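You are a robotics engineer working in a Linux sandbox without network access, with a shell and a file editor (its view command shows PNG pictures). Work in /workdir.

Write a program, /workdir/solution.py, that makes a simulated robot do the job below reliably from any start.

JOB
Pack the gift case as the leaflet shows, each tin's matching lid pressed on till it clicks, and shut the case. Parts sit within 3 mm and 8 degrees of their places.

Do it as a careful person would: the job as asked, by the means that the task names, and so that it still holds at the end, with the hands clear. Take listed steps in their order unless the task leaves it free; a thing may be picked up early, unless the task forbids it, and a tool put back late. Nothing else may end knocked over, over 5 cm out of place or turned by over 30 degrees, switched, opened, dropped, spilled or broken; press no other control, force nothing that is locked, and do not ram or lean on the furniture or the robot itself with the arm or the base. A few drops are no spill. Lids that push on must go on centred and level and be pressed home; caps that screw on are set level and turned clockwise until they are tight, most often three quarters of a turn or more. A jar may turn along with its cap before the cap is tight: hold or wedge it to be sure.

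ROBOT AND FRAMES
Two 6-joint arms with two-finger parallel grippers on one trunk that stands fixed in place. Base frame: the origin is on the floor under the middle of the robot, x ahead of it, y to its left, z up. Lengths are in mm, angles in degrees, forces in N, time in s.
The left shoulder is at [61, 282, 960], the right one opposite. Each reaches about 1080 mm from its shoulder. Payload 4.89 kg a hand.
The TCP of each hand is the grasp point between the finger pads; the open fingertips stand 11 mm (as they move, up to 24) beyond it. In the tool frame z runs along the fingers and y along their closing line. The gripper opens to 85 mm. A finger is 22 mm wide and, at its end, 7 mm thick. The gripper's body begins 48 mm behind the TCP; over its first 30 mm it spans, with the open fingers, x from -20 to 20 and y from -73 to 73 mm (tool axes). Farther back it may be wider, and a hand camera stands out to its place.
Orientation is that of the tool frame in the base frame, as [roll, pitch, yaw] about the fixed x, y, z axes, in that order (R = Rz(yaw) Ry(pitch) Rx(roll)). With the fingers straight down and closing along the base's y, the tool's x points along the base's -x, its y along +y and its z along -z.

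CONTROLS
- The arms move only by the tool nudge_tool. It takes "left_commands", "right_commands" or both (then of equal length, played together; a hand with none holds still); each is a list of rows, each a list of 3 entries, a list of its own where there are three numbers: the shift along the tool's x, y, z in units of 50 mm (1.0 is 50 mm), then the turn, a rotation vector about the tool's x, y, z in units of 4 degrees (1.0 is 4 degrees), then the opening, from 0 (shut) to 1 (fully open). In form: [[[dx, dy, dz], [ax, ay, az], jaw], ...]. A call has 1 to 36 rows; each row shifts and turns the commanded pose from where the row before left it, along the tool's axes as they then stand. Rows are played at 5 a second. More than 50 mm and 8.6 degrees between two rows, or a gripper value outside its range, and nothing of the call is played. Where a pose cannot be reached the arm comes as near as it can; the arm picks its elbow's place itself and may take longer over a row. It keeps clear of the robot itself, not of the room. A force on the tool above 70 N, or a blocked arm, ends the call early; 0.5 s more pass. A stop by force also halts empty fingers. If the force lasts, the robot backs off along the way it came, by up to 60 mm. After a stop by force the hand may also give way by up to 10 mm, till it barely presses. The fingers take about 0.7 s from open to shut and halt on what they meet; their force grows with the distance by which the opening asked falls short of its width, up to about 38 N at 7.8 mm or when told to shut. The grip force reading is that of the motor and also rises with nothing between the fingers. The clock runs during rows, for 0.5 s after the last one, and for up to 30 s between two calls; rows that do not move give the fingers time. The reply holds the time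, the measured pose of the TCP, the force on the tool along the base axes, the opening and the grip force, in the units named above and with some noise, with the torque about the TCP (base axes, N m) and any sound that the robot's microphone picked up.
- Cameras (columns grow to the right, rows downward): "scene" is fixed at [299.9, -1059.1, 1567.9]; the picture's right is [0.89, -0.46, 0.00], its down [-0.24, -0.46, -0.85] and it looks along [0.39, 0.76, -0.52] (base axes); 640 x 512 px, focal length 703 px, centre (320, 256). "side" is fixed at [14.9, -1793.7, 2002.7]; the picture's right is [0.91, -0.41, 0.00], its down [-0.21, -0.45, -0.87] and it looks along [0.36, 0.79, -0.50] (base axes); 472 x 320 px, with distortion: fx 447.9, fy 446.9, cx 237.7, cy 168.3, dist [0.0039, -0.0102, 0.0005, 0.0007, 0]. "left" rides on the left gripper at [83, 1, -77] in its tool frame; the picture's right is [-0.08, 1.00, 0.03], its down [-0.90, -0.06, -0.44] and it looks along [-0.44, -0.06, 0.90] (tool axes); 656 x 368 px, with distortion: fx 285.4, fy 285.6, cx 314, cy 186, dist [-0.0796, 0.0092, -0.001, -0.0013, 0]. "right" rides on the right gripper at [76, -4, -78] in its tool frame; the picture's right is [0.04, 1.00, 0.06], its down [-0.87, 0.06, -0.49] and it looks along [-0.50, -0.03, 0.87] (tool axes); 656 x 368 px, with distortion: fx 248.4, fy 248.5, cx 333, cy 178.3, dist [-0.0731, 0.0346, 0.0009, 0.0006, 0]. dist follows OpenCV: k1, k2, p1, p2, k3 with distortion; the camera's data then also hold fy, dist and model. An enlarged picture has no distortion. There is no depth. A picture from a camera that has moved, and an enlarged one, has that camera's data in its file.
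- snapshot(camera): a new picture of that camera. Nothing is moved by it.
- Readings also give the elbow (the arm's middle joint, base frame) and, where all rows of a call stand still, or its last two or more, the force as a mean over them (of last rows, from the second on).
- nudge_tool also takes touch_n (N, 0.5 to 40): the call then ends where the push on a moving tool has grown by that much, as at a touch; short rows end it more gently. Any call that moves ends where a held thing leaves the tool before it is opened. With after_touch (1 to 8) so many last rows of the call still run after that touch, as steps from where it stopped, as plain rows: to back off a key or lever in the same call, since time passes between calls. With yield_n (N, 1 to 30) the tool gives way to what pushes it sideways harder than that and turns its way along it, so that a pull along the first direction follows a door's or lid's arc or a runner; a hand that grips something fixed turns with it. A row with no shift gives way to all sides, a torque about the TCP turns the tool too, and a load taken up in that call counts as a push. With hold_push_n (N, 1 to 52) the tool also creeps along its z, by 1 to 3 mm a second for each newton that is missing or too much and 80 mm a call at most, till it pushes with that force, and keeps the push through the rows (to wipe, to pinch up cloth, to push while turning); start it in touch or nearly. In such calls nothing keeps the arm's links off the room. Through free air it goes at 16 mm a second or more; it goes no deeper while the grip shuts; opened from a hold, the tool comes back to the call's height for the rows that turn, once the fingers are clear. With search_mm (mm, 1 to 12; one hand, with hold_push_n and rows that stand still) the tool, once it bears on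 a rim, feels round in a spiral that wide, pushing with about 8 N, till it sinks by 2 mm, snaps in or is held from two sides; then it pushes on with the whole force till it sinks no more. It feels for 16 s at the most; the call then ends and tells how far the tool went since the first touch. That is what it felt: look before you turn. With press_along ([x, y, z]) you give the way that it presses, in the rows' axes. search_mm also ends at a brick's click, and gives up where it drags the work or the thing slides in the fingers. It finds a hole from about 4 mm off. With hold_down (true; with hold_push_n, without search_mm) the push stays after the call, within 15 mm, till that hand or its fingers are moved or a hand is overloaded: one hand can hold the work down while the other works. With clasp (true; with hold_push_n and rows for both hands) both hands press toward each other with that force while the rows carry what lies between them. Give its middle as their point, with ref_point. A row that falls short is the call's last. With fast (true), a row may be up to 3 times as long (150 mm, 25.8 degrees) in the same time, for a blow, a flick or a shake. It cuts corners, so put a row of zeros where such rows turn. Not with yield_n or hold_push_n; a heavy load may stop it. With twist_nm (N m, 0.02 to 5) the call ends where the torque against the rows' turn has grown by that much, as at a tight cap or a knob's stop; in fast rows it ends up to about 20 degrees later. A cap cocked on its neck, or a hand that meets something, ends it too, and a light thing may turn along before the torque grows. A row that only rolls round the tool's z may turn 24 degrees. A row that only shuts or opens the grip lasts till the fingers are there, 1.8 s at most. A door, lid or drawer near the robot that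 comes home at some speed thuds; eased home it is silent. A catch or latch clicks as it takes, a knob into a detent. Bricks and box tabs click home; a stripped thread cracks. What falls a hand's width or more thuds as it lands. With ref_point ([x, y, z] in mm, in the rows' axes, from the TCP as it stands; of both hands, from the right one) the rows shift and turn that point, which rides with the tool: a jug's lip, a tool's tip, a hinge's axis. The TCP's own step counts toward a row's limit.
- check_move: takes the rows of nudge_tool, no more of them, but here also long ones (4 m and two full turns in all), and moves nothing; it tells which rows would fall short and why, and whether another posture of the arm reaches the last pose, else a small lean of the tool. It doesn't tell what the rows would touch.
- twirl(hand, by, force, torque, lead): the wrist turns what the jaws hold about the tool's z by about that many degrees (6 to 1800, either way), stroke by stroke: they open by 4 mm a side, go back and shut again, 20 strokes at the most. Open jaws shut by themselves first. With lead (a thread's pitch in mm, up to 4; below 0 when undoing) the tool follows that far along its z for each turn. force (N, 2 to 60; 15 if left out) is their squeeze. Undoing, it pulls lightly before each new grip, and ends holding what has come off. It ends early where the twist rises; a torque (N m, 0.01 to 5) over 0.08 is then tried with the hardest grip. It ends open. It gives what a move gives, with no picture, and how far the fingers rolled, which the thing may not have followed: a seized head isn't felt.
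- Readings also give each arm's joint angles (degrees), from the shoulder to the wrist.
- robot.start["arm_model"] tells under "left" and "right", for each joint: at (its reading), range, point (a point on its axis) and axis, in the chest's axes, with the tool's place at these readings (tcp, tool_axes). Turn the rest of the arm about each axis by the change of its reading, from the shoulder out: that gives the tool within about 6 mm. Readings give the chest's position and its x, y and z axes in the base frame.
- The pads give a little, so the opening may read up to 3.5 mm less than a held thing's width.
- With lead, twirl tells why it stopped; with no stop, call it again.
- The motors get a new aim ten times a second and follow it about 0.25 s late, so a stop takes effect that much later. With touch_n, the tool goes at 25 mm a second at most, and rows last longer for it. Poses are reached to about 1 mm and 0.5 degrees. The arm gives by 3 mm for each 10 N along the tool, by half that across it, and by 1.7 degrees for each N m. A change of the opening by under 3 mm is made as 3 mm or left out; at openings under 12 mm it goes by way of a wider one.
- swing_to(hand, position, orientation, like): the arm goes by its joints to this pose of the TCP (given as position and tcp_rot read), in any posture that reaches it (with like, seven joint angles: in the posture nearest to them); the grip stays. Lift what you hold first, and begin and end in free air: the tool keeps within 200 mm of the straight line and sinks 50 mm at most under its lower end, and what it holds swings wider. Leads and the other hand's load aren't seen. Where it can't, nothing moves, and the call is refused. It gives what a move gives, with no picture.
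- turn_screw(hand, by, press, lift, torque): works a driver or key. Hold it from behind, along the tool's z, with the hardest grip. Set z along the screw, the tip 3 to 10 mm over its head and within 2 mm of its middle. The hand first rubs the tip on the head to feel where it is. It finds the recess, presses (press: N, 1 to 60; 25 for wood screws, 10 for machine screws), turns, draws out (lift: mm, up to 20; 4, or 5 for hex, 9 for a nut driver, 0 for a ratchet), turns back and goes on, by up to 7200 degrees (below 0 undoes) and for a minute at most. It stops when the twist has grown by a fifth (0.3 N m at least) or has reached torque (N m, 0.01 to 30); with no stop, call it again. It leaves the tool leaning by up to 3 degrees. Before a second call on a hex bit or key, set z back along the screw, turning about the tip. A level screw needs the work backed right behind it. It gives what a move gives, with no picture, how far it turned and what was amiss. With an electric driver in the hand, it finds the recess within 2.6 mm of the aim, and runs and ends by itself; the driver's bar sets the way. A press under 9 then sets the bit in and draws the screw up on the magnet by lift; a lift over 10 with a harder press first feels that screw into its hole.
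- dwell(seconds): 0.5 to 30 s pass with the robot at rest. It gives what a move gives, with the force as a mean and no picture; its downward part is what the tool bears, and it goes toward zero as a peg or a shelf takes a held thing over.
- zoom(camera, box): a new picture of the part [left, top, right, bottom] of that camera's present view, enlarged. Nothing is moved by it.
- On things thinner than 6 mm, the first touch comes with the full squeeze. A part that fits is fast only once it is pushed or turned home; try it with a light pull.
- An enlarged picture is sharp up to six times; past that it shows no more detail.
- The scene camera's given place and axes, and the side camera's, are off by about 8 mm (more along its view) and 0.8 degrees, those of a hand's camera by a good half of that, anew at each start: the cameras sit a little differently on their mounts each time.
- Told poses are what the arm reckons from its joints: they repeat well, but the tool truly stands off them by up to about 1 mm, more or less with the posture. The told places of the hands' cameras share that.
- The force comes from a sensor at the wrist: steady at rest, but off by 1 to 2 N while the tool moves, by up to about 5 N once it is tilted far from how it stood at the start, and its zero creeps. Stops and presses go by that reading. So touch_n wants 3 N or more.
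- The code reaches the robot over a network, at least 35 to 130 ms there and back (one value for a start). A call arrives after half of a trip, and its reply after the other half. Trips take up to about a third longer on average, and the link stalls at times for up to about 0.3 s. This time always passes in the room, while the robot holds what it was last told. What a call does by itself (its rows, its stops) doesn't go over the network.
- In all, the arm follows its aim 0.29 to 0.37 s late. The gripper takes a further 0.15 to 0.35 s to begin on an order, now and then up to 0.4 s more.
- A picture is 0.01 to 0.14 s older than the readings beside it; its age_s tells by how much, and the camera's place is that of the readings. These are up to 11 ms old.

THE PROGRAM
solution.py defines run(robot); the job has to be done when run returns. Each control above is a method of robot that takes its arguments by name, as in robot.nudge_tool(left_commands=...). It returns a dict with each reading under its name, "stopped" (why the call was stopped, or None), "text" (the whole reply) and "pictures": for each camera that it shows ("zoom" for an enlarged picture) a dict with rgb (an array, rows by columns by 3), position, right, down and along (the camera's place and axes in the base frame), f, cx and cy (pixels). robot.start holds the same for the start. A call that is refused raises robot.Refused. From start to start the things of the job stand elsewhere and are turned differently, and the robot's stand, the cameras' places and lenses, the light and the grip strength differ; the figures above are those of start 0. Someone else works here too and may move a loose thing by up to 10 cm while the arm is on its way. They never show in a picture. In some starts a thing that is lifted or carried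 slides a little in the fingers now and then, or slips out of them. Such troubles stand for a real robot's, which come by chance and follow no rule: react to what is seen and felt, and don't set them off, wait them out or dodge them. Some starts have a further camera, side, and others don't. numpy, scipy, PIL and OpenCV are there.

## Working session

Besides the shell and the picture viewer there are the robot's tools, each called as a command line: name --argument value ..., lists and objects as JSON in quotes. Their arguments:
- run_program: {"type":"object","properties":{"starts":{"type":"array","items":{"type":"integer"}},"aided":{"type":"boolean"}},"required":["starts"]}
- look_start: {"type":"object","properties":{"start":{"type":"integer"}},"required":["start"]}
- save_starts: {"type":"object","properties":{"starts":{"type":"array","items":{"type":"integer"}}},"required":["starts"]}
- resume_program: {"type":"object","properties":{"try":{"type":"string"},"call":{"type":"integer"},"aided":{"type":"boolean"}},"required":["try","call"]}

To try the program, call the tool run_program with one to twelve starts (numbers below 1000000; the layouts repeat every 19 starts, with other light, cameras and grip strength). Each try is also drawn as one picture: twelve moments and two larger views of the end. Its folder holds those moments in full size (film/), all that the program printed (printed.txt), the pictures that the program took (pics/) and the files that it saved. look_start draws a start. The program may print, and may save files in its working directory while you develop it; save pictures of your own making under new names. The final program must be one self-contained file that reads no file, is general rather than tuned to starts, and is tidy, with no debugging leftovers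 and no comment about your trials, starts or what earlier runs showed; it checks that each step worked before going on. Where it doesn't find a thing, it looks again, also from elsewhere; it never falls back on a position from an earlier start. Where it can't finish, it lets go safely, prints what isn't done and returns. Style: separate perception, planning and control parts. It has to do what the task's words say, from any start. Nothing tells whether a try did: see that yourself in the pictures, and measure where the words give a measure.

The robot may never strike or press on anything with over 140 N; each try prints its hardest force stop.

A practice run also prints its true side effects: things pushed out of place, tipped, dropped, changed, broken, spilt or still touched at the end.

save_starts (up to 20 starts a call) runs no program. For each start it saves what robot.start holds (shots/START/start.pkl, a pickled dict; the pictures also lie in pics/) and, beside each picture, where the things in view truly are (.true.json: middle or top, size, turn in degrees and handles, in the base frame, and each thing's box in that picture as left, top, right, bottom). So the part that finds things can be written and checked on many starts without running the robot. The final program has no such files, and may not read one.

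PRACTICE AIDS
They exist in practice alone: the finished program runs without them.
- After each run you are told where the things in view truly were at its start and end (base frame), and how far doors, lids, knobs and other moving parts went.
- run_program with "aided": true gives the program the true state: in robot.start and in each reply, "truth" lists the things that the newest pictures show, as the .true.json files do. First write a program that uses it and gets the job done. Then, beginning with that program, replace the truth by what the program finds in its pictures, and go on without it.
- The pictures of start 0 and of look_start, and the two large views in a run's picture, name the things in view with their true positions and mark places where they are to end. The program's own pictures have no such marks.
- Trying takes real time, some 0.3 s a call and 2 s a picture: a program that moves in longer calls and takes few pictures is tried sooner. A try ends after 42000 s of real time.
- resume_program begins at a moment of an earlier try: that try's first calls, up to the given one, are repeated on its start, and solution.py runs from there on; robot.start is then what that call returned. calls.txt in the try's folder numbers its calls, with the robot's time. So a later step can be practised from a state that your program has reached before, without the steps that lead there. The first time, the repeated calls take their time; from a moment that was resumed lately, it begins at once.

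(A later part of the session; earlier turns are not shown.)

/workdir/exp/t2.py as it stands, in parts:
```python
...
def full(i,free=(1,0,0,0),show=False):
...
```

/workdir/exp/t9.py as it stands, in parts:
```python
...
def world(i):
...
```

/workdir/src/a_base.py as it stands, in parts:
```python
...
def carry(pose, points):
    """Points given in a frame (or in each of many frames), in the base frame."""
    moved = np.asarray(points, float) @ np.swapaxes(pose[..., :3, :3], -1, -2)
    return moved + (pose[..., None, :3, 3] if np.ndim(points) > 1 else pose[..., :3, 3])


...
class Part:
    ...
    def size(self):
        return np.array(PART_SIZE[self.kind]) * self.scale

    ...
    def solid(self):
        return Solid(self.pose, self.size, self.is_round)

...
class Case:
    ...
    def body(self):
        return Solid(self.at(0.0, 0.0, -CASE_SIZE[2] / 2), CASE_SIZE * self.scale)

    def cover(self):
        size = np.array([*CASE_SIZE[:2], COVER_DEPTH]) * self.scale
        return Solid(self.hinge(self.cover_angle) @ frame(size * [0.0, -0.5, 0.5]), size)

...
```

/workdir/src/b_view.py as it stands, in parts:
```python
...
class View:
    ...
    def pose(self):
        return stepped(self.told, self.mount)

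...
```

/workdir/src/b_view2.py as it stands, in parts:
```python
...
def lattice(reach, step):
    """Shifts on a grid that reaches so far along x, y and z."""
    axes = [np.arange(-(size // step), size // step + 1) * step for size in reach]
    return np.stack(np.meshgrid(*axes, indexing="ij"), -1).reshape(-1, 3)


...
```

```bash
cd /workdir && cat src/b_view.py src/b_view2.py
```

```text
# =============================================================================
# Perception
# =============================================================================

# Colours are judged against the insert's foam, by the logarithms of red and blue over green.
FOAM_TINT = np.float32([0.1, 0.0, -0.02])
# Hue, its spread, and the saturation from which it counts.
HUES = {"red": (-10, 18, 0.12), "wooden": (-62, 10, 0.13), "yellow": (-85, 10, 0.22), "green": (-112, 10, 0.18),
        "sand": (-140, 22, 0.1), "ochre": (-65, 20, 0.18), "blue": (150, 15, 0.12)}


def camera_frame(picture):
    axes = np.array([picture["right"], picture["down"], picture["along"]], float).T
    return frame(picture["position"], Rotation.from_matrix(axes).as_matrix())


def sample(image, pixels, interpolation=cv2.INTER_LINEAR):
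    count = pixels.size // 2
    grid = np.zeros((count // 256 + 1, 256, 2), np.float32)
    grid.reshape(-1)[:pixels.size] = pixels.ravel()
    values = cv2.remap(image, grid, None, interpolation).reshape((-1,) + image.shape[2:])
    return values[:count].reshape(pixels.shape[:-1] + image.shape[2:])


def ramp(values, zero, one):
    return np.clip((values - zero) / (one - zero), 0.0, 1.0)


class View:
    """A picture with its camera and its edges.

    mount is the camera's offset from its told place, shared by all its pictures;
    fingers are clouds of points whose hulls block the sight.
    """

    def __init__(self, picture, mount=np.zeros(6), foam=np.ones(3), fingers=()):
        self.rgb = np.asarray(picture["rgb"], np.float32)
        self.told, self.mount, self.foam = camera_frame(picture), mount, foam
        self.focal = np.float32([picture["f"], picture.get("fy", picture["f"])])
        self.centre = np.float32([picture["cx"], picture["cy"]]) - 0.5
        self.distortion = np.float32(picture.get("dist", np.zeros(5)))
        blocked = np.pad(np.zeros(np.array(self.rgb.shape[:2]) - 2, np.uint8), 1, constant_values=1)
        for cloud in fingers:
            cv2.fillConvexPoly(blocked, cv2.convexHull(self.project(cloud).astype(np.int32)), 1)
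        self.open = 1.0 - cv2.dilate(blocked, np.ones((5, 5))).astype(np.float32)

        # Edges are kept as vectors at twice the gradient's angle, so that their sign does not matter.
        tones = cv2.GaussianBlur(self.rgb - 0.5 * self.rgb.mean(2, keepdims=True), (0, 0), 0.7) / 12.0
        gradient = cv2.Scharr(tones, -1, 1, 0) + 1j * cv2.Scharr(tones, -1, 0, 1)
        doubled = np.sum(gradient ** 2, axis=2)
        strength = np.sqrt(np.abs(doubled)) + 1e-6
        grain = 2.0 * np.percentile(strength[strength > 0.01], 40) + 1.0
        self.edges = np.dstack([doubled.real, doubled.imag]) * (self.open / strength / grain)[..., None]
        self.clear_edges = self.edges / np.hypot(1.5, cv2.dilate(strength, np.ones((5, 5))) / grain)[..., None]
        self.blurred, self.likenesses = {}, {}

    @property
    def pose(self):
        return stepped(self.told, self.mount)

    @property
    def eye(self):
        return self.pose[:3, 3]

    def pixels(self, points):
        """Where points given in the camera's frame lie in the picture."""
        depth = np.maximum(points[..., 2], 1.0)
        x, y = points[..., 0] / depth, points[..., 1] / depth
        k1, k2, p1, p2, k3 = self.distortion
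        r2 = np.minimum(x * x + y * y, 3.0)
        gain = 1.0 + r2 * (k1 + r2 * (k2 + r2 * k3)) + 2.0 * (p1 * y + p2 * x)
        return np.stack([x * gain + p2 * r2, y * gain + p1 * r2], -1) * self.focal + self.centre

    def project(self, points):
        return self.pixels(carry(np.linalg.inv(self.pose), points))

    def rays(self, pixels):
        flat = cv2.undistortPoints(((pixels - self.centre) / self.focal)[:, None], np.eye(3), self.distortion)[:, 0]
        return unit(np.column_stack([flat, np.ones(len(flat))])) @ self.pose[:3, :3].T

    def pixels_per_mm(self, point):
        return self.focal[0] / max((point - self.eye) @ self.pose[:3, 2], 50.0)

    def soft_edges(self, blur):
        """Edges spread over some pixels, and as a third channel where the sight is free."""
        blur = max(1, round(blur))
        if blur not in self.blurred:
            spread = cv2.GaussianBlur(self.clear_edges, (0, 0), blur) * np.hypot(1.0, blur / 1.5)
            self.blurred[blur] = np.dstack([spread, self.open]).astype(np.float32)
        return self.blurred[blur]

    def likeness(self, colour):
        """For each pixel, from 0 to 1, how much it looks like the colour."""
        if not self.likenesses:
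            tones = np.log((cv2.blur(self.rgb, (2, 2)) + 1.0) / np.float32(self.foam)) + FOAM_TINT
            chroma = tones[..., ::2] - tones[..., 1:2]
            hue, saturation, light = heading_of(chroma), np.linalg.norm(chroma, axis=2), tones.max(2)
            for name, (middle, spread, least) in HUES.items():
                self.likenesses[name] = (np.exp(-0.5 * (wrap(hue - middle) / spread) ** 2)
                                         * ramp(saturation, least, 2 * least) * ramp(light, -0.8, -0.4))
            grey = ramp(saturation, 0.3, 0.17)
            self.likenesses.update(white=ramp(saturation, 0.25, 0.12) * ramp(light, 0.0, 0.35),
                                   foil=grey * ramp(light, -0.3, 0.1), steel=grey * ramp(light, 0.55, 0.15))
        return self.likenesses[colour]

    def sees(self, points, solids=()):
        seen = sample(self.open, self.project(points)) > 0.99
        for solid in solids:
            seen &= ~solid.hides(points, self.eye)
        return seen


# An outline is an array of short pieces of edge, each given by its two ends.

def chain(corners, spacing=4.0):
    corners = np.asarray(corners, float)
    lines = [np.linspace(a, b, int(np.linalg.norm(b - a) / spacing) + 2) for a, b in zip(corners, corners[1:])]
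    return np.concatenate([np.stack([line[:-1], line[1:]], 1) for line in lines])


def rectangle(size, z, middle=(0.0, 0.0), spacing=8.0):
    corners = np.array([(1, 1), (1, -1), (-1, -1), (-1, 1), (1, 1)]) * np.asarray(size[:2]) / 2 + middle
    return chain(np.column_stack([corners, np.full(5, z)]), spacing)


def ring(radius, z, middle=(0.0, 0.0), count=32):
    angles = (np.arange(count)[:, None] + [-0.05, 0.05]) * 2 * np.pi / count
    return np.stack([radius * np.cos(angles), radius * np.sin(angles), 0.0 * angles], -1) + [*middle, z]


def drum(radius, low, high, eye):
    """The edges of a cylinder that show from the eye."""
    facing = ring(1.0, 0.0).mean(1) @ eye > radius
    pieces = [ring(radius, high)[facing | (eye[2] > high)], ring(radius, low)[facing | (eye[2] < low)]]
    away = np.hypot(eye[0], eye[1])
    if away > radius:
        for angle in np.arctan2(eye[1], eye[0]) + np.arccos(radius / away) * np.array([-1, 1]):
            x, y = radius * np.cos(angle), radius * np.sin(angle)
            pieces.append(chain([(x, y, low), (x, y, high)], 4.0 * np.linalg.norm(eye) / away))
    return np.concatenate(pieces)


def crossing(ends):
    """Middles, normals and doubled normals of pieces of edge in a picture."""
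    along = unit(ends[:, 1] - ends[:, 0])
    x, y = -along[:, 1], along[:, 0]
    return ends.mean(1), np.column_stack([x, y]), np.column_stack([x * x - y * y, 2 * x * y])


def nearest_edges(view, outline, tolerance):
    """For an outline in the camera's frame: the edge found beside each piece, its normal and its weight."""
    middle, normal, doubled = crossing(view.pixels(outline))
    tolerance = np.maximum(tolerance * view.focal[0] / np.maximum(outline[:, 0, 2], 50.0), 1.0)
    offsets = np.arange(-1.0, 1.001, 1 / 24) * 2.5 * tolerance[:, None]
    across = sample(view.edges, middle[:, None] + offsets[..., None] * normal[:, None], cv2.INTER_CUBIC)
    profile = np.maximum(np.einsum("nkc,nc->nk", across, doubled), 0.0)
    before, here, after = profile[:, :-2], profile[:, 1:-1], profile[:, 2:]
    peaks = here * ((here > before) & (here >= after))
    rows = np.arange(len(outline))
    best = rows, np.argmax(peaks / (peaks + 2.0) * np.exp(-0.5 * (offsets[:, 1:-1] / tolerance[:, None]) ** 2), 1)
    between = 0.5 * (after - before)[best] / np.maximum((2 * here - before - after)[best], 1e-6)
    offset = offsets[:, 1:-1][best] + np.clip(between, -0.5, 0.5) * (offsets[:, 1] - offsets[:, 0])
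    weight = peaks[best] ** 2 / (peaks[best] ** 2 + 1.0) / (1.0 + (1.5 * offset / tolerance) ** 2)
    return middle + offset[:, None] * normal, normal / tolerance[:, None], weight


def fit(views, outlines, placements, spread, tolerance, guess=0.0):
    """Find the parameters that lay the outlines on the views' edges.

    placements(parameters) gives the frame of each outline in its view's camera;
    spread tells how far from zero each parameter is expected to be.
    """
    def middles(scaled):
        return np.concatenate([view.pixels(carry(place, outline.mean(1)))
                               for view, outline, place in zip(views, outlines, placements(scaled * spread))])

    scaled = guess / np.maximum(spread, 1e-9)
    for width in [*np.geomspace(tolerance, 0.4, 7), 0.4, 0.4]:
        found = [nearest_edges(view, carry(place, outline), width)
                 for view, outline, place in zip(views, outlines, placements(scaled * spread))]
        target, normal, weight = (np.concatenate(column) for column in zip(*found))
        now = middles(scaled)
        slopes = np.array([np.sum((middles(scaled + nudge) - now) * normal, 1) / 1e-3
                           for nudge in np.eye(len(scaled)) * 1e-3])
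        misses = np.sum((target - now) * normal, 1)
        scaled += np.linalg.solve(slopes * weight @ slopes.T + np.eye(len(scaled)), slopes * weight @ misses - scaled)
    return scaled * spread


def scan(outline_from, poses, shifts, views, blur):
    """How well an outline matches the views at each of the poses after each of the shifts."""
    total, seen = np.zeros((2, len(poses), len(shifts)))
    for view in views:
        to_camera = np.linalg.inv(view.pose)
        edges = view.soft_edges(blur * view.pixels_per_mm(poses[0, :3, 3]))
        moves = (shifts @ to_camera[:3, :3].T).astype(np.float32)[:, None]
        for index, place in enumerate(to_camera @ poses):
            outline = carry(place, outline_from(np.linalg.inv(place)[:3, 3]))
            values = sample(edges, view.pixels(moves + outline.mean(1).astype(np.float32)))
            doubled = crossing(view.pixels(outline))[2]
            total[index] += (values[..., 0] @ doubled[:, 0] + values[..., 1] @ doubled[:, 1]) / len(outline)
            seen[index] += values[..., 2].mean(1)
    return total / (seen + 0.3)


def pad_outline(opening):
    """The edges of both finger pads that a hand's camera sees, in the tool frame."""
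    face = [(11, 1.45, 3.3), (11, 6.65, 3.3), (11, 6.65, 37.4), (11, 1.45, 37.4), (11, 1.45, 3.3)]
    rubber = [(8, 0.1, 0), (-11, 0.1, 0), (-11, 0.1, 37)]
    pad = np.concatenate([chain(face, 2.0), chain(rubber, 2.0)]) * [1, 1, -1] + [0, opening / 2, fingertip(opening)]
    return np.concatenate([pad, pad * [1, -1, 1]])


def finger_clouds(opening):
    inner, tip = opening / 2, fingertip(opening)
    pad = [(x, inner + y, tip - z) for x in (-11, 11) for y, z in ((0, 1), (7, 1), (13, 6), (15, 38), (0, 38))]
    link = [(x, y, tip - z) for x in (-20, 20) for y, z in
            ((inner, 39), (inner + 28, 33), (0.6 * inner + 55, 67), (0.3 * inner, 70), (0.8 * inner, 45))]
    return np.array([np.array(cloud) * [1, side, 1] for cloud in (pad, link) for side in (1, -1)])


def case_outline(case, filled=()):
    """The rim and the empty pockets, in the case's frame."""
    rim = rectangle(CASE_SIZE - 0.5, 0.0)
    pieces = {pocket: ring(POCKET_RADIUS, 0.0, pocket, 20) for pocket in POCKETS}
    pieces[TIMER_POCKET] = ring(TIMER_POCKET_RADIUS, 0.0, TIMER_POCKET, 16)
    pieces[SLOT] = rectangle(SLOT_SIZE, 0.0, SLOT)
    empty = [outline for pocket, outline in pieces.items() if pocket not in filled]
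    return np.concatenate([rim[rim[:, :, 1].min(1) < rim[:, :, 1].max() - 1.0], *empty]) * case.scale


def lattice(reach, step):
    """Shifts on a grid that reaches so far along x, y and z."""
    axes = [np.arange(-(size // step), size // step + 1) * step for size in reach]
    return np.stack(np.meshgrid(*axes, indexing="ij"), -1).reshape(-1, 3)


def best_of(outline_from, poses, shifts, views, blur):
    scores = scan(outline_from, poses, shifts, views, blur)
    pose, shift = np.unravel_index(np.argmax(scores), scores.shape)
    return scores.max(), shifted(poses[pose], shifts[shift])


def support(views, outlines, pose):
    """The share of the outlines that lies on edges."""
    weights = [nearest_edges(view, carry(np.linalg.inv(view.pose) @ pose, outline), 0.8)[2]
               for view, outline in zip(views, outlines)]
    return np.concatenate(weights).sum() / (sum(map(len, weights)) + 5.0)


class HandCamera:
    """A camera on a hand. How it sits on its mount is measured from the fingers and the case."""

    def __init__(self, picture, tool):
        self.told = np.linalg.inv(tool) @ camera_frame(picture)
        self.mount, self.foam = np.zeros(6), np.ones(3)
        self.pads = self.pad_view = None

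    def view(self, picture, opening):
        tool = camera_frame(picture) @ np.linalg.inv(self.told)
        return View(picture, self.mount, self.foam, carry(tool, finger_clouds(opening)))

    def find_pads(self, pictures, opening):
        """Find the fingers in the mean of some pictures, where all else is washed out."""
        self.mount[:] = 0.0
        self.pads = pad_outline(opening)
        self.pad_view = View({**pictures[0], "rgb": np.mean([picture["rgb"] for picture in pictures], 0)}, self.mount)
        self.pad_view.told = self.told
        shifts = lattice((21.0, 21.0, 18.0), 1.5) * [1, 1, 2] @ self.told[:3, :3].T
        _, tool = best_of(lambda eye: self.pads, np.eye(4)[None], shifts, [self.pad_view], 0.7)
        self.mount[:3] = -tool[:3, 3] @ self.told[:3, :3]

    def find_foam(self, case, views):
        """Measure the colour that the insert has to this camera."""
        spots = carry(case.pose, np.array([(x, y, 0) for x in (-99, -33, 33, 99) for y in (-38, 25, 87)]) * case.scale)
        colours = [sample(view.rgb, view.project(spots))[view.sees(spots, case.walls())] for view in views]
        self.foam[:] = np.median(np.concatenate(colours), axis=0)


def find_case(views):
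    """A rough place for the empty case: its outline is tried on the darkest patches of the bench."""
    grid = np.stack(np.meshgrid(*(np.arange(low, high, 10.0) for low, high in WORK_SPACE[:2]),
                                np.mean(WORK_SPACE[2]), indexing="ij"), -1)[:, :, 0]
    seen = np.array([view.sees(grid) for view in views])
    colours = np.array([sample(view.rgb, view.project(grid)) for view in views])
    paleness = colours[..., 1] + 2.0 * np.abs(colours[..., 1] - colours[..., 0])
    paleness = cv2.blur(((paleness * seen).sum(0) + 100.0) / (seen.sum(0) + 0.3), (17, 17))
    nominal = case_outline(Case(np.eye(4), 1.0))
    turns = turned("z", np.arange(0.0, 360.0, 5.0)[:, None])
    found = []
    for _ in range(3):
        spot = grid[np.unravel_index(np.argmin(paleness), paleness.shape)]
        paleness[np.linalg.norm(grid - spot, axis=-1) < 120.0] = np.inf
        view = max(views, key=lambda view: view.sees(nominal.mean(1) + spot).mean() + unit(view.eye - spot)[2])

        def on_ray(point, height):
            return view.eye + (point - view.eye) * (height - view.eye[2]) / (point[2] - view.eye[2])

        _, pose = max((best_of(lambda eye: nominal[::2], frame(on_ray(spot, height), turns), lattice((50, 50, 0), 5.0),
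                               [view], 3.0) for height in np.arange(*WORK_SPACE[2], 20.0)), key=lambda hit: hit[0])
        to_camera = np.linalg.inv(view.pose) @ pose
        pose = stepped(pose, fit([view], [nominal], lambda step: [stepped(to_camera, step)],
                                 np.array([5.0, 5.0, 15.0, 0.0, 0.0, 3.0]), 4.0))
        for scale in np.arange(0.85, 1.15, 0.01):
            case = Case(frame(view.eye + (pose[:3, 3] - view.eye) * scale, pose[:3, :3]), scale)
            found.append((scan(lambda eye: nominal * scale, case.pose[None], np.zeros((1, 3)), views, 3.0).max(), case))
    return max(found, key=lambda hit: hit[0])[1]


def calibrate(case, cameras, views):
    """Fit the case's place and scale together with both mounts. Returns the outline's support."""
    outline = case_outline(case)
    shown = [(view, outline[view.sees(carry(case.pose, outline.mean(1)), case.walls())]) for view in views]
    views, outlines = zip(*[(view, part) for view, part in shown if len(part) > len(outline) / 4])

    def placements(step):
        for camera, first, change in zip(cameras, mounts, step[7:19].reshape(2, 6)):
            camera.mount[:] = first + change
        pose = stepped(case.pose, step) @ np.diag([1.0 + step[6]] * 3 + [1.0])
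        places = [np.linalg.inv(view.pose) @ shifted(pose, slack) for view, slack in zip(views, step[19:].reshape(-1, 3))]
        return places + [np.linalg.inv(camera.pad_view.pose) for camera in cameras]

    mounts = [camera.mount.copy() for camera in cameras]
    spread = np.array([5, 5, 10, 0, 0, 2, 0.03] + [2, 2, 3, 0.5, 0.5, 0.5] * 2 + [0.2] * 3 * len(views))
    slacks = [best_of(lambda eye: part, case.pose[None], lattice((16, 16, 0), 1.0), [view], 1.5)[1] - case.pose
              for view, part in zip(views, outlines)]
    guess = np.concatenate([np.zeros(19), *(slack[:3, 3] for slack in slacks)])
    step = fit([*views, *(camera.pad_view for camera in cameras)], [*outlines, *(camera.pads for camera in cameras)],
               placements, spread, 2.0, guess)
    placements(step)
    case.pose, case.scale = stepped(case.pose, step), case.scale * (1.0 + step[6])
    return support(views, [part * (1.0 + step[6]) for part in outlines], case.pose)
```

```bash
cd /workdir && cat src/b_view3.py src/b_view4.py; cat exp/t9.py exp/dev.py exp/data.py exp/t7.py exp/t4.py
```

```text
# Round parts are drums (radius, low, high) with rings (radius, z) on their ends.
DRUMS = {"tin": [(23.0, -21.5, 21.2)], "lid": [(25.5, -6.0, 4.5)], "infuser": [(23.0, -22.0, 21.8)],
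         "timer": [(12.0, 20.0, 24.6), (12.0, -24.6, -20.0)]}
RINGS = {"tin": [(19.7, 23.0)], "lid": [(20.6, 6.0), (23.5, -6.0)], "infuser": [(22.0, 22.0)], "timer": []}
FINE_SIGHT = 280.0
SCOOP_HALF = [(8.0, -9.0), (16.0, -4.0), (16.0, 9.0), (13.0, 9.0), (13.0, -2.5), (7.0, -6.0)]
SCOOP_PROFILE = np.array(SCOOP_HALF + [(-y, z) for y, z in SCOOP_HALF[::-1]] + SCOOP_HALF[:1])
SCOOP_EDGES = np.concatenate([chain([(-60, y, z), (60, y, z)], 12.0) for y, z in SCOOP_PROFILE[1:]]
                             + [chain([(x, y, z) for y, z in SCOOP_PROFILE]) for x in (-60, 60)])


def scoop_outline(eye):
    """Those edges of the scoop that none of its faces hides."""
    middle = SCOOP_EDGES.mean(1)[:, None]
    ray = eye - middle
    corner = (SCOOP_PROFILE[:-1] - middle[..., 1:]) @ [1, -1j]
    face, sight = np.diff(SCOOP_PROFILE, axis=0) @ [1, 1j], ray[..., 1:] @ [1, 1j]
    on_ray, on_face = np.array([(corner * face).imag, (corner * sight).imag]) / ((sight.conj() * face).imag + 1e-9)
    hit = (on_ray > 1e-4) & (on_face > 0) & (on_face < 1) & (np.abs(middle[..., 0] + on_ray * ray[..., 0]) < 60)
    return SCOOP_EDGES[~hit.any(1)]


def part_outline(part, eye):
    """The edges of a part that show from the eye, both in the part's frame."""
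    eye = eye / part.scale
    if not part.is_round:
        return scoop_outline(eye) * part.scale
    pieces = [drum(*shape, eye) for shape in DRUMS[part.kind]]
    if part.kind != "lid" or np.linalg.norm(eye) < FINE_SIGHT:
        pieces += [ring(radius, z) for radius, z in RINGS[part.kind] if unit(eye - UP * z)[2] * np.sign(z) > 0.3]
    return np.concatenate(pieces) * part.scale


def part_surface(part):
    """Patches of a part's surface as (points, normals, colour), in the part's frame."""
    radius, top = PART_SIZE[part.kind][1] / 2, PART_SIZE[part.kind][2] / 2
    around = ring(1.0, 0.0, count=12).mean(1)

    def wall(heights, colour, inset=0.0):
        return [((around * (radius - inset) + UP * z) * part.scale, around, colour) for z in heights]

    def end(side, colour):
        return [((around * radius * 0.6 + UP * side * top) * part.scale, UP * side, colour)]

    if part.kind == "tin":
        return wall((0.0, 13.0, 17.0), part.colour) + end(1, "foil") + end(-1, part.colour)
    if part.kind == "lid":
        return wall((0.0,), part.colour) + end(1, part.colour) + end(-1, part.colour)
    if part.kind == "infuser":
        return wall((0.0,), "foil") + end(1, "steel") + end(-1, "foil")
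    if part.kind == "timer":
        return wall((-12.0,), "sand", 9.0) + end(1, "wooden") + end(-1, "wooden")
    spine = np.linspace([-54.0, 0.0, -2.0], [54.0, 0.0, -2.0], 12) * part.scale
    return [(spine, normal, "wooden") for normal in np.roll(around[::3], 1, axis=1)]


def colour_match(part, pose, views, solids):
    """The share of the part's surface in sight that has the colour it should have."""
    agreeing, total = 0.0, 0.5
    for view, (points, normals, colour) in itertools.product(views, part_surface(part)):
        points = carry(pose, points)
        facing = np.sum(unit(view.eye - points) * (normals @ pose[:3, :3].T), 1)
        weight = np.maximum(facing - 0.15, 0.0) * view.sees(points, solids)
        agreeing += weight @ sample(view.likeness(colour), view.project(points))
        total += weight.sum()
    return agreeing / total


def shown_outlines(part, pose, views, solids):
    outlines = [part_outline(part, carry(np.linalg.inv(pose), view.eye)) for view in views]
    return [outline[view.sees(carry(pose, outline.mean(1)), solids)] for view, outline in zip(views, outlines)]


def fit_part(part, pose, views, solids, spread, axes=np.eye(3), tolerance=1.2):
    """Refine a part's pose, which may change by about spread along and about the axes. Returns match and pose."""
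    shifts = lattice(2.0 * np.array(spread[:3]), 1.2) @ axes.T
    score, pose = best_of(lambda eye: part_outline(part, eye), pose[None], shifts, views, 0.7)
    pivot = frame(pose[:3, 3], axes)
    within = np.linalg.inv(pivot) @ pose
    to_cameras = np.linalg.inv([view.pose for view in views])
    step = fit(views, shown_outlines(part, pose, views, solids),
               lambda step: to_cameras @ stepped(pivot, step) @ within, np.array(spread), tolerance)
    pose = stepped(pivot, step) @ within
    edges = support(views, shown_outlines(part, pose, views, solids), pose)
    return np.sqrt(edges * max(score, 0.0)) * min(1.0, colour_match(part, pose, views, solids) / 0.7), pose


def promise(part, places, views):
    """For each place, how much of the part's colour and how many edges the views show around it."""
    total, seen = np.zeros((2, len(places)))
    for view in views:
        blur = 0.3 * part.size[1] * view.pixels_per_mm(np.append(view.eye[:2], places[0, 2]))
        edges = np.maximum(np.linalg.norm(view.clear_edges, axis=2) - 0.4, 0.0)
        colour, edges = (cv2.GaussianBlur(image, (0, 0), blur) for image in (view.likeness(part.colour), edges))
        pixels = view.project(places)
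        total += sample(colour * edges / (edges + 0.03) * view.open, pixels)
        seen += sample(view.open, pixels)
    return total / (seen + 0.5)


def search(part, rotations, places, views, solids, spread):
    """The best match and pose for a part among the rotations at the places."""
    places = places[np.all([solid.distance(places) > 0.0 for solid in solids], axis=0)]
    scores = promise(part, places, views)
    places = places[scores >= max(0.15 * scores.max(), np.sort(scores)[-8000:][0])]
    tiles = np.unique(places // 50.0, axis=0, return_inverse=True)[1].ravel()
    hits = []
    for group in (places[tiles == tile] for tile in range(tiles.max() + 1)):
        middle = group.mean(0)
        near = [view for view in views if view.sees(group).mean() > 0.3]
        near = sorted(near, key=lambda view: np.linalg.norm(view.eye - middle))[:4]
        if near:
            score, pose = best_of(lambda eye: part_outline(part, eye), frame(middle, rotations), group - middle, near, 2.0)
            hits.append((score * colour_match(part, pose, near, solids), pose, near))
    hits.sort(key=lambda hit: -hit[0])
    return best(fit_part(part, pose, near, solids, spread) for _, pose, near in hits[:6])


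def best(hits):
    return max(hits, key=lambda hit: hit[0], default=(0.0, None))


def search_bench(part, rotations, table, views, solids, region=WORK_SPACE):
    """Search for a part that rests on the bench."""
    xs, ys = np.meshgrid(*(np.arange(low, high, 4.0) for low, high in region[:2]))
    places = np.column_stack([xs.ravel(), ys.ravel(), np.full(xs.size, table + part.half_height(rotations[0]))])
    return search(part, rotations, places, views, solids, (3.0, 3.0, 0.2, 0.0, 0.0, 5.0))


# The leaflet, measured in the millimetres of its picture of the case from above.
SHEET_SIZE = np.array([780.0, 590.0, 12.0])
SHEET_MIDDLE = np.array([-240.0, 168.0, 0.0])
SHEET_FOOT = -122.0
SHEET_LEAN = 55.0
INKS = {"blue": "blue", "yellow": "ochre", "red": "red", "green": "green"}


def blobs(view, colour):
    """The rays to the patches of a colour, and the patches' sizes in pixels."""
    _, _, stats, centres = cv2.connectedComponentsWithStats((view.likeness(colour) > 0.4).astype(np.uint8))
    areas = stats[:, cv2.CC_STAT_AREA]
    compact = (areas > 25) & (areas < 4000) & (areas > 0.5 * stats[:, 2] * stats[:, 3])
    return list(zip(view.rays(centres)[compact], np.sqrt(areas[compact])))


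def leaflet_guesses(view, table, colours):
    """Frames, scales and pockets with which patches of the colours would be lids in the leaflet's plan."""
    layouts = np.array(list(itertools.permutations(POCKETS, len(colours))))
    centred = layouts - layouts.mean(1, keepdims=True)
    rotations = turned("xz", [(SHEET_LEAN, yaw) for yaw in range(-150, -29, 3)])
    for patches in itertools.product(*(blobs(view, colour) for colour in colours)):
        rays, sizes = (np.array(column) for column in zip(*patches))
        if sizes.max() > 1.8 * sizes.min() or np.ptp(rays, axis=0).max() * view.focal[0] > 5.0 * sizes.max():
            continue
        local = rays @ rotations
        flat = local[..., :2] / np.maximum(-local[..., 2:], 0.05)
        spots = (flat - flat.mean(1, keepdims=True))[:, None]
        gain = np.maximum(np.sum(spots * centred, (2, 3)) / np.sum(centred ** 2, (1, 2)), 1e-9)
        misses = np.abs(spots / gain[..., None, None] - centred).max((2, 3))
        for layout in np.flatnonzero(misses.min(0) < 5.0):
            turn = np.argmin(misses[:, layout])
            middle = rotations[turn] @ np.append(flat[turn].mean(0) - gain[turn, layout] * layouts[layout].mean(0), -1.0)
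            distance = (table - view.eye[2]) / (middle[2] + rotations[turn, 2, 1] * SHEET_FOOT * gain[turn, layout])
            yield frame(view.eye + middle * distance, rotations[turn]), gain[turn, layout] * distance, layouts[layout]


def read_leaflet(views, table):
    """The match, and the pocket of each colour together with the sheet, from the plan on the leaflet."""
    scoop = [(x, y) for x in np.arange(-50, 51, 20) + SLOT[0] for y in (SLOT[1] - 7, SLOT[1] + 7)]
    readings = []
    for view in views:
        for pose, scale, layout in leaflet_guesses(view, table, INKS.values()):
            def mean_at(image, spots):
                return sample(image * view.open, view.project(carry(pose, np.pad(spots, ((0, 0), (0, 1))) * scale))).mean()

            def greyness(pocket):
                return mean_at(view.likeness("foil") * view.rgb[..., 1], ring(10.0, 0.0, pocket)[:, 0, :2])

            pockets = dict(zip(INKS, map(tuple, layout.tolist())))
            pockets["steel"], pockets["white"] = sorted(set(POCKETS) - set(pockets.values()), key=greyness)
            foam = mean_at(view.rgb[..., 1], [(-33.0, 25.0), (33.0, 25.0)]) + 1.0
            steel, white = greyness(pockets["steel"]) + 1.0, greyness(pockets["white"])
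            match = (mean_at(view.likeness("ochre"), scoop + [TIMER_POCKET] * 4) * (0.35 < scale < 0.8)
                     * ramp(steel / foam, 1.2, 1.5) * ramp(white / steel, 1.05, 1.2))
            readings.append((match, (pockets, Solid(pose @ frame(SHEET_MIDDLE * scale), SHEET_SIZE * scale))))
    return best(readings)


from dev import *
import pickle,os
std=dict(zip(('green','red','yellow','blue','white','steel'),POCKETS))
if not os.path.exists('/workdir/exp/layouts.pkl'):
    D={}
    for i in range(19):
        S=data.start(i)
        for p in S['pictures'].values(): p.pop('rgb')
        D[i]=(data.truths(data.load(i)),S)
    pickle.dump(D,open('/workdir/exp/layouts.pkl','wb'))
D=pickle.load(open('/workdir/exp/layouts.pkl','rb'))
def world(i):
    T,S=D[i]; case=true_case(T); parts=[]
    for k in [c+' tin' for c in COLOURS]+[c+' lid' for c in COLOURS]+['bamboo scoop','sand timer','steel infuser']:
        t=T[k]; c,kind=k.split(); p=Part(kind,{'sand':'wooden','bamboo':'wooden'}.get(c,c),case.scale,std.get(c,SLOT if kind=='scoop' else TIMER_POCKET))
        p.pose=frame([*t['centre'][:2],case.table+p.size[2]/2],turned('z',t['yaw'])); parts.append(p)
    t=T['leaflet']; sheet=Solid(frame(t['centre'],turned('xz',(55,t['yaw']))),SHEET_SIZE*t['size'][0]/770)
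    pts=np.vstack([[p.pose[:2,3] for p in parts],carry(case.pose,rectangle(CASE_SIZE*case.scale,0)[:,0])[:,:2]])
    bench=Bench(case,sheet,parts,cv2.convexHull(pts.astype(np.float32)))
    models={h:ArmModel(S['arm_model'][h],np.array(S['chest position']),np.linalg.inv(frame(S[h+'_position'],turned('xyz',S[h+'_tcp_rot'])))@camera_frame(S['pictures'][h])) for h in('left','right')}
    return bench,models
def simulate(bench,models):
    out=[]
    for p in bench.parts:
        s=p.colour[0]+p.kind[0]+':'
        for k in range(4):
            tr,final=plan_step(models,bench,p)
            if tr is None: s+='FAIL'; break
            s+='%s%d%s%s'%(tr.side[0].upper(),round(float(tool_angles(tr.pick.tool)[1])),'/' if tr.pick.way[:2].any() else '','(%d)'%tr.cost if tr.cost>75 else ''); p.pose=tr.target
            if final: break
        p.pose=bench.case.seat(p); p.packed=True; out.append(s)
    sw=plan_sweep(models,bench)
    out.append('cover:FAIL' if sw is None else 'cover:%s%d(%d)'%(sw.side[0],round(float(tool_angles(sw.tools[0])[1])),sw.cost))
    return out
if __name__=='__main__':
    for i in map(int,sys.argv[1:]):
        t=time.time(); print(i,*[o for o in simulate(*world(i)) if not o.endswith((':L0',':R0'))],'%.0fs'%(time.time()-t),flush=True)
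import sys,glob,time
sys.path[:0]=['/workdir/exp','/workdir']
import data,mont
for _f in sorted(glob.glob('/workdir/src/*.py')): exec(compile(open(_f).read(),_f,'exec'))
np.set_printoptions(precision=2,suppress=True,linewidth=200)
def true_case(T):
    c=T['case']; return Case(frame([*c['centre'][:2],c['foot_top_z'][1]],turned('z',c['yaw'])),(c['size'][0]+c['size'][1])/408)
def draw(view,outlines,k=2,box=None,col=(0,0,255)):
    im=cv2.resize(np.clip(view.rgb,0,255).astype(np.uint8)[...,::-1],None,fx=k,fy=k,interpolation=cv2.INTER_CUBIC)
    for o in outlines:
        if len(o)==0: continue
        for p in (view.project(o.mean(1) if o.ndim==3 else o)+0.5)*k-0.5:
            if np.abs(p).max()<1e4: cv2.circle(im,tuple(int(x) for x in np.round(p*16)),16,col,-1,cv2.LINE_AA,4)
    return im
def crop(view,outlines,centre,half,size=260):
    uv=view.project(np.asarray(centre,float)); w=view.pixels_per_mm(np.asarray(centre,float))*half; k=size/2/w
    M=np.array([[1/k,0,uv[0]-w],[0,1/k,uv[1]-w]])
    im=cv2.warpAffine(np.clip(view.rgb,0,255).astype(np.uint8)[...,::-1].copy(),M,(size,size),flags=cv2.INTER_CUBIC|cv2.WARP_INVERSE_MAP)
    for o,col in zip(outlines,[(255,0,255),(255,255,0),(0,0,255)]*9):
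        if len(o)==0: continue
        for p in (view.project(o.mean(1) if o.ndim==3 else o)-uv+w)*k:
            if np.abs(p).max()<1e4: cv2.circle(im,tuple(int(x) for x in np.round(p*16)),18,col,-1,cv2.LINE_AA,4)
    return im
"""offline data access"""
import glob, json, pickle, cv2, numpy as np, os
def rundir(i):
    return [d for d in sorted(glob.glob(f'/workdir/runs/0*_start{i}')) if os.path.exists(d+'/log.pkl') and int(d.split('/')[-1][:3])<=10][-1]
def picture(f):
    p=json.load(open(f[:-4]+'.json')); p['rgb']=cv2.imread(f)[...,::-1].copy(); p['file']=f; return p
def load(i):
    d=rundir(i); L=pickle.load(open(d+'/log.pkl','rb'))
    fs=[f for f in sorted(glob.glob(d+'/pics/*.png')) if '/000_' not in f]
    assert len(fs)==len(L)
    for l,f in zip(L,fs): l['pic']=picture(f)
    return L
def start(i): return pickle.load(open(f'/workdir/shots/{i}/start.pkl','rb'))
def truths(L):
    """ordered truth by merging the partial orders"""
    import itertools
    items={}; before=set()
    for l in L:
        ks=[(t['name'],tuple(t['centre'])) for t in l['truth']]
        for k,t in zip(ks,l['truth']): items[k]=t
        before|=set(itertools.combinations(ks,2))
    out={}
    for name,kind in (('gift tin','tin'),('gift tin lid','lid')):
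        ks=[k for k in items if k[0]==name]
        ks.sort(key=lambda k:sum((o,k) in before for o in items if o[0]==name))
        assert len(ks)==5,ks
        for k,c in zip(ks,('green','red','yellow','blue','white')): out[c+' '+kind]=items[k]
    for name,key in (('gift case','case'),('tea infuser','steel infuser'),('sand timer','sand timer'),('bamboo scoop','bamboo scoop'),('leaflet','leaflet'),('gift case lid','cover')):
        for k in items:
            if k[0]==name: out[key]=items[k]
    return out
from t5 import *
for i in map(int,sys.argv[1:]):
    L,T,case,parts,cams=scene(i,('survey',),0); V=[l['view'] for l in L]; t=time.time()
    parts.sort(key=lambda p:(p.colour=='white',p.colour in('steel','wooden')))
    found=[]; out=[]
    for p in parts:
        R=turned('z',np.arange(0,1 if p.is_round else 180,6.)[:,None]); sol=[case.body(),*case.walls()]+[o.solid() for o in found]
        m,P=search_bench(p,R,case.table,V,sol)
        e=np.linalg.norm(P[:3,3]-p.pose[:3,3])
        m2,P2=search_bench(p,R,case.table,V,sol+[Solid(p.pose,p.size+20,p.is_round)])
        def ms(P):
            near=sorted([v for v in V if v.sees(P[None,:3,3])[0]],key=lambda v:np.linalg.norm(v.eye-P[:3,3]))[:4]
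            if not near: return [0,0,0,0]
            return [support(near,shown_outlines(p,P,near,sol),P),scan(lambda e:part_outline(p,e),P[None],np.zeros((1,3)),near,1).max(),colour_match(p,P,near,sol),len(near)]
        if e>2.5 or m<m2*1.6: print('   ',p,'%.0f'%e,np.array(ms(P)),np.array(ms(P2)),P2[:3,3].round(),T['leaflet']['centre'])
        found.append(p); out.append('%s%s %d/%d%s'%(p.colour[0],p.kind[0],m*100,m2*100,' ERR%.0f'%e if e>2.5 else ''))
    print(i,'%.0fs'%((time.time()-t)/2),flush=True)
from dev import *
import pickle
def setup(i,tags=('survey',)):
    L=data.load(i); T=data.truths(L)
    cams={}
    for side in('left','right'):
        ls=[l for l in L if l['side']==side and l['tag']=='survey']
        cams[side]=HandCamera(ls[0]['pic'],ls[0]['tool']); cams[side].find_pads([l['pic'] for l in ls],np.mean([l['opening'] for l in ls]))
    for l in L: 
        if l['tag'] in tags: l['view']=cams[l['side']].view(l['pic'],l['opening'])
    return L,T,cams
if __name__=='__main__':
  out={}
  for i in range(19):
    t=time.time(); L,T,cams=setup(i,('survey','case')); tc=true_case(T); t1=time.time()
    V=[l['view'] for l in L if l['tag']=='survey']
    def err(c): return np.r_[c.pose[:3,3]-tc.pose[:3,3],wrap(heading_of(c.pose[:3,0])-heading_of(tc.pose[:3,0])),100*(c.scale/tc.scale-1)]
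    case=find_case(V); e0=err(case); t2=time.time()
    s=calibrate(case,list(cams.values()),V); e1=err(case); m1=np.r_[cams['left'].mount,cams['right'].mount]; t3=time.time()
    out[i]=(case.pose.copy(),case.scale,m1)
    s2=calibrate(case,list(cams.values()),[l['view'] for l in L if 'view' in l]); m2=np.r_[cams['left'].mount,cams['right'].mount]
    out[i]+=(case.pose.copy(),case.scale,m2)
    print(i,np.round(e0,1),e1,err(case),'%.2f %.2f'%(s,s2),np.round(m2-m1,1),'%.1f %.1f %.1f'%(t1-t,t2-t1,t3-t2))
  pickle.dump(out,open('calib.pkl','wb'))
```

View /workdir/start0/pics/000_scene.png

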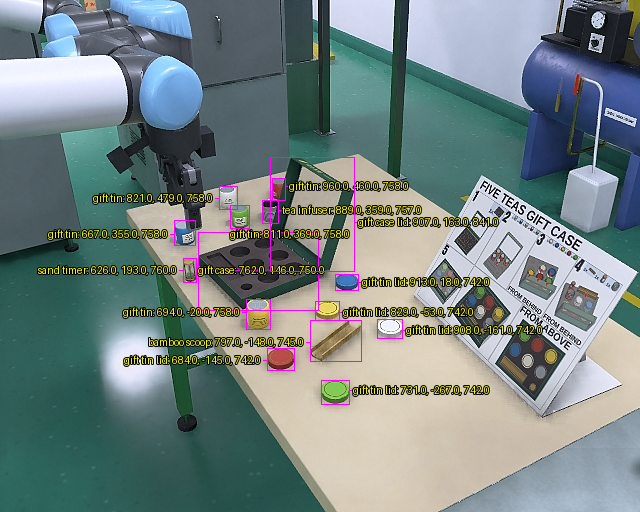

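```bash
cd /workdir/exp && cat > top.py <<'EOF'
from t9 import *
def topview(bench,models,tools=(),k=0.55):
    W,H=int(1500*k),int(1000*k); im=np.full((H,W,3),255,np.uint8)
    def px(p): p=np.asarray(p); return np.stack([(750-p[...,1])*k,(1300-p[...,0])*k],-1).round().astype(np.int32)
    def box(s,col):
        c=carry(s.pose,lattice(s.size/2+1e-6,1e9)+np.array(list(itertools.product((-.5,.5),repeat=3)))*s.size)
        cv2.polylines(im,[cv2.convexHull(px(c))],True,col,1)
    box(bench.case.body(),(0,0,0)); box(bench.case.cover(),(0,128,0)); box(bench.sheet,(128,128,128))
    col=dict(white=(160,160,160),blue=(255,0,0),yellow=(0,200,230),red=(0,0,255),green=(0,200,0),steel=(60,60,60),wooden=(30,100,160))
    for p in bench.parts:
        if p.is_round and p.pose[2,2]>.9: cv2.circle(im,tuple(map(int,px(p.pose[:3,3]))),int(p.size[0]/2*k),col[p.colour],-1 if p.kind!='lid' else 1)
        else: box(p.solid(),col[p.colour])
    for m in models.values():
        cv2.circle(im,tuple(map(int,px(m.base))),int(920*k),(200,200,255),1)
    for x in range(400,1300,100): cv2.putText(im,str(x),(2,int((1300-x)*k)),0,.35,(0,0,0))
    for y in range(-600,700,200): cv2.putText(im,str(y),(int((750-y)*k),H-3),0,.35,(0,0,0))
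    return im
if __name__=='__main__':
    ims=[]
    for i in map(int,sys.argv[1:]):
        im=topview(*world(i)); cv2.putText(im,str(i),(60,30),0,1,(0,0,0)); ims.append(im[20:,80:-80])
    while len(ims)%3: ims.append(ims[0]*0)
    cv2.imwrite('/workdir/view/m.png',np.vstack([np.hstack(ims[j:j+3]) for j in range(0,len(ims),3)]))
EOF
python top.py 2 3 12 7 11 14; cat a.txt b.txt
```

```text
1 yt:L5 wl:L10 rl:R20 gl:L-5 cover:l10(37) 11s
2 wt:FAIL bt:L10 yt:L5 rl:R5 gl:R15 ws:L35(141) cover:FAIL 91s
3 bt:L5 yt:L5 yl:R5 rl:R15 gl:L10 ws:FAIL cover:FAIL 52s
4 wt:R5 bt:L20 yt:L5 gt:L-5 rl:R30/(84) gl:R-10 ws:R10 wt:L15 si:L5 cover:r15(4) 17s
5 wt:R20 bt:L15R0 yt:R5 rl:R-10 gl:R-10 wt:R30 cover:r15(6) 13s
6 yt:L20 wl:R20 yl:L15 rl:L35 gl:L15 wt:R10 si:L10 cover:l5(41) 8s
7 yt:R5 rt:R5 gt:R25 gl:R10 si:L10 cover:FAIL 8s
8 yt:L5 gt:L5 bl:L35 yl:L-5 gl:L5 ws:R35(83) cover:r-15(26) 8s
9 bt:L10 yt:L5 rl:R-10 gl:R-10 ws:R15 cover:l15(6) 9s
10 wt:L20 yt:R10 rt:R15 yl:R10 rl:R-5 gl:R-5 wt:L40 si:L15 cover:l15(7) 15s
11 yt:L5 gl:R5 cover:FAIL 11s
12 wt:L35 yt:L5 rt:R10 gt:R15 gl:FAIL ws:R10 cover:r15(8) 125s
13 wt:L10 bt:L15 yt:L5 gt:L20 bl:L15 yl:R15 gl:L35 ws:R0L10 cover:l-15(23) 8s
14 yt:L5 yl:L5 rl:L-5 gl:L-5 ws:L10 cover:FAIL 8s
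15 bt:L5 yt:L5 gt:R40(127) rl:R-5 gl:R-5 wt:L15 si:L10 cover:l15(7) 14s
16 bt:R45 yt:L-20/ wl:L20/(80) bl:R15 yl:R-15(108) rl:L-10 gl:R25(89) ws:R10L40(98) wt:L5 cover:l15(5) 24s
17 yt:L10 gt:R5 wl:R35(82) yl:R-10 gl:R15/ ws:R10/ si:R5 cover:r-15(6) 20s
18 yt:L5 rt:L30 cover:r10(47) 11s
```

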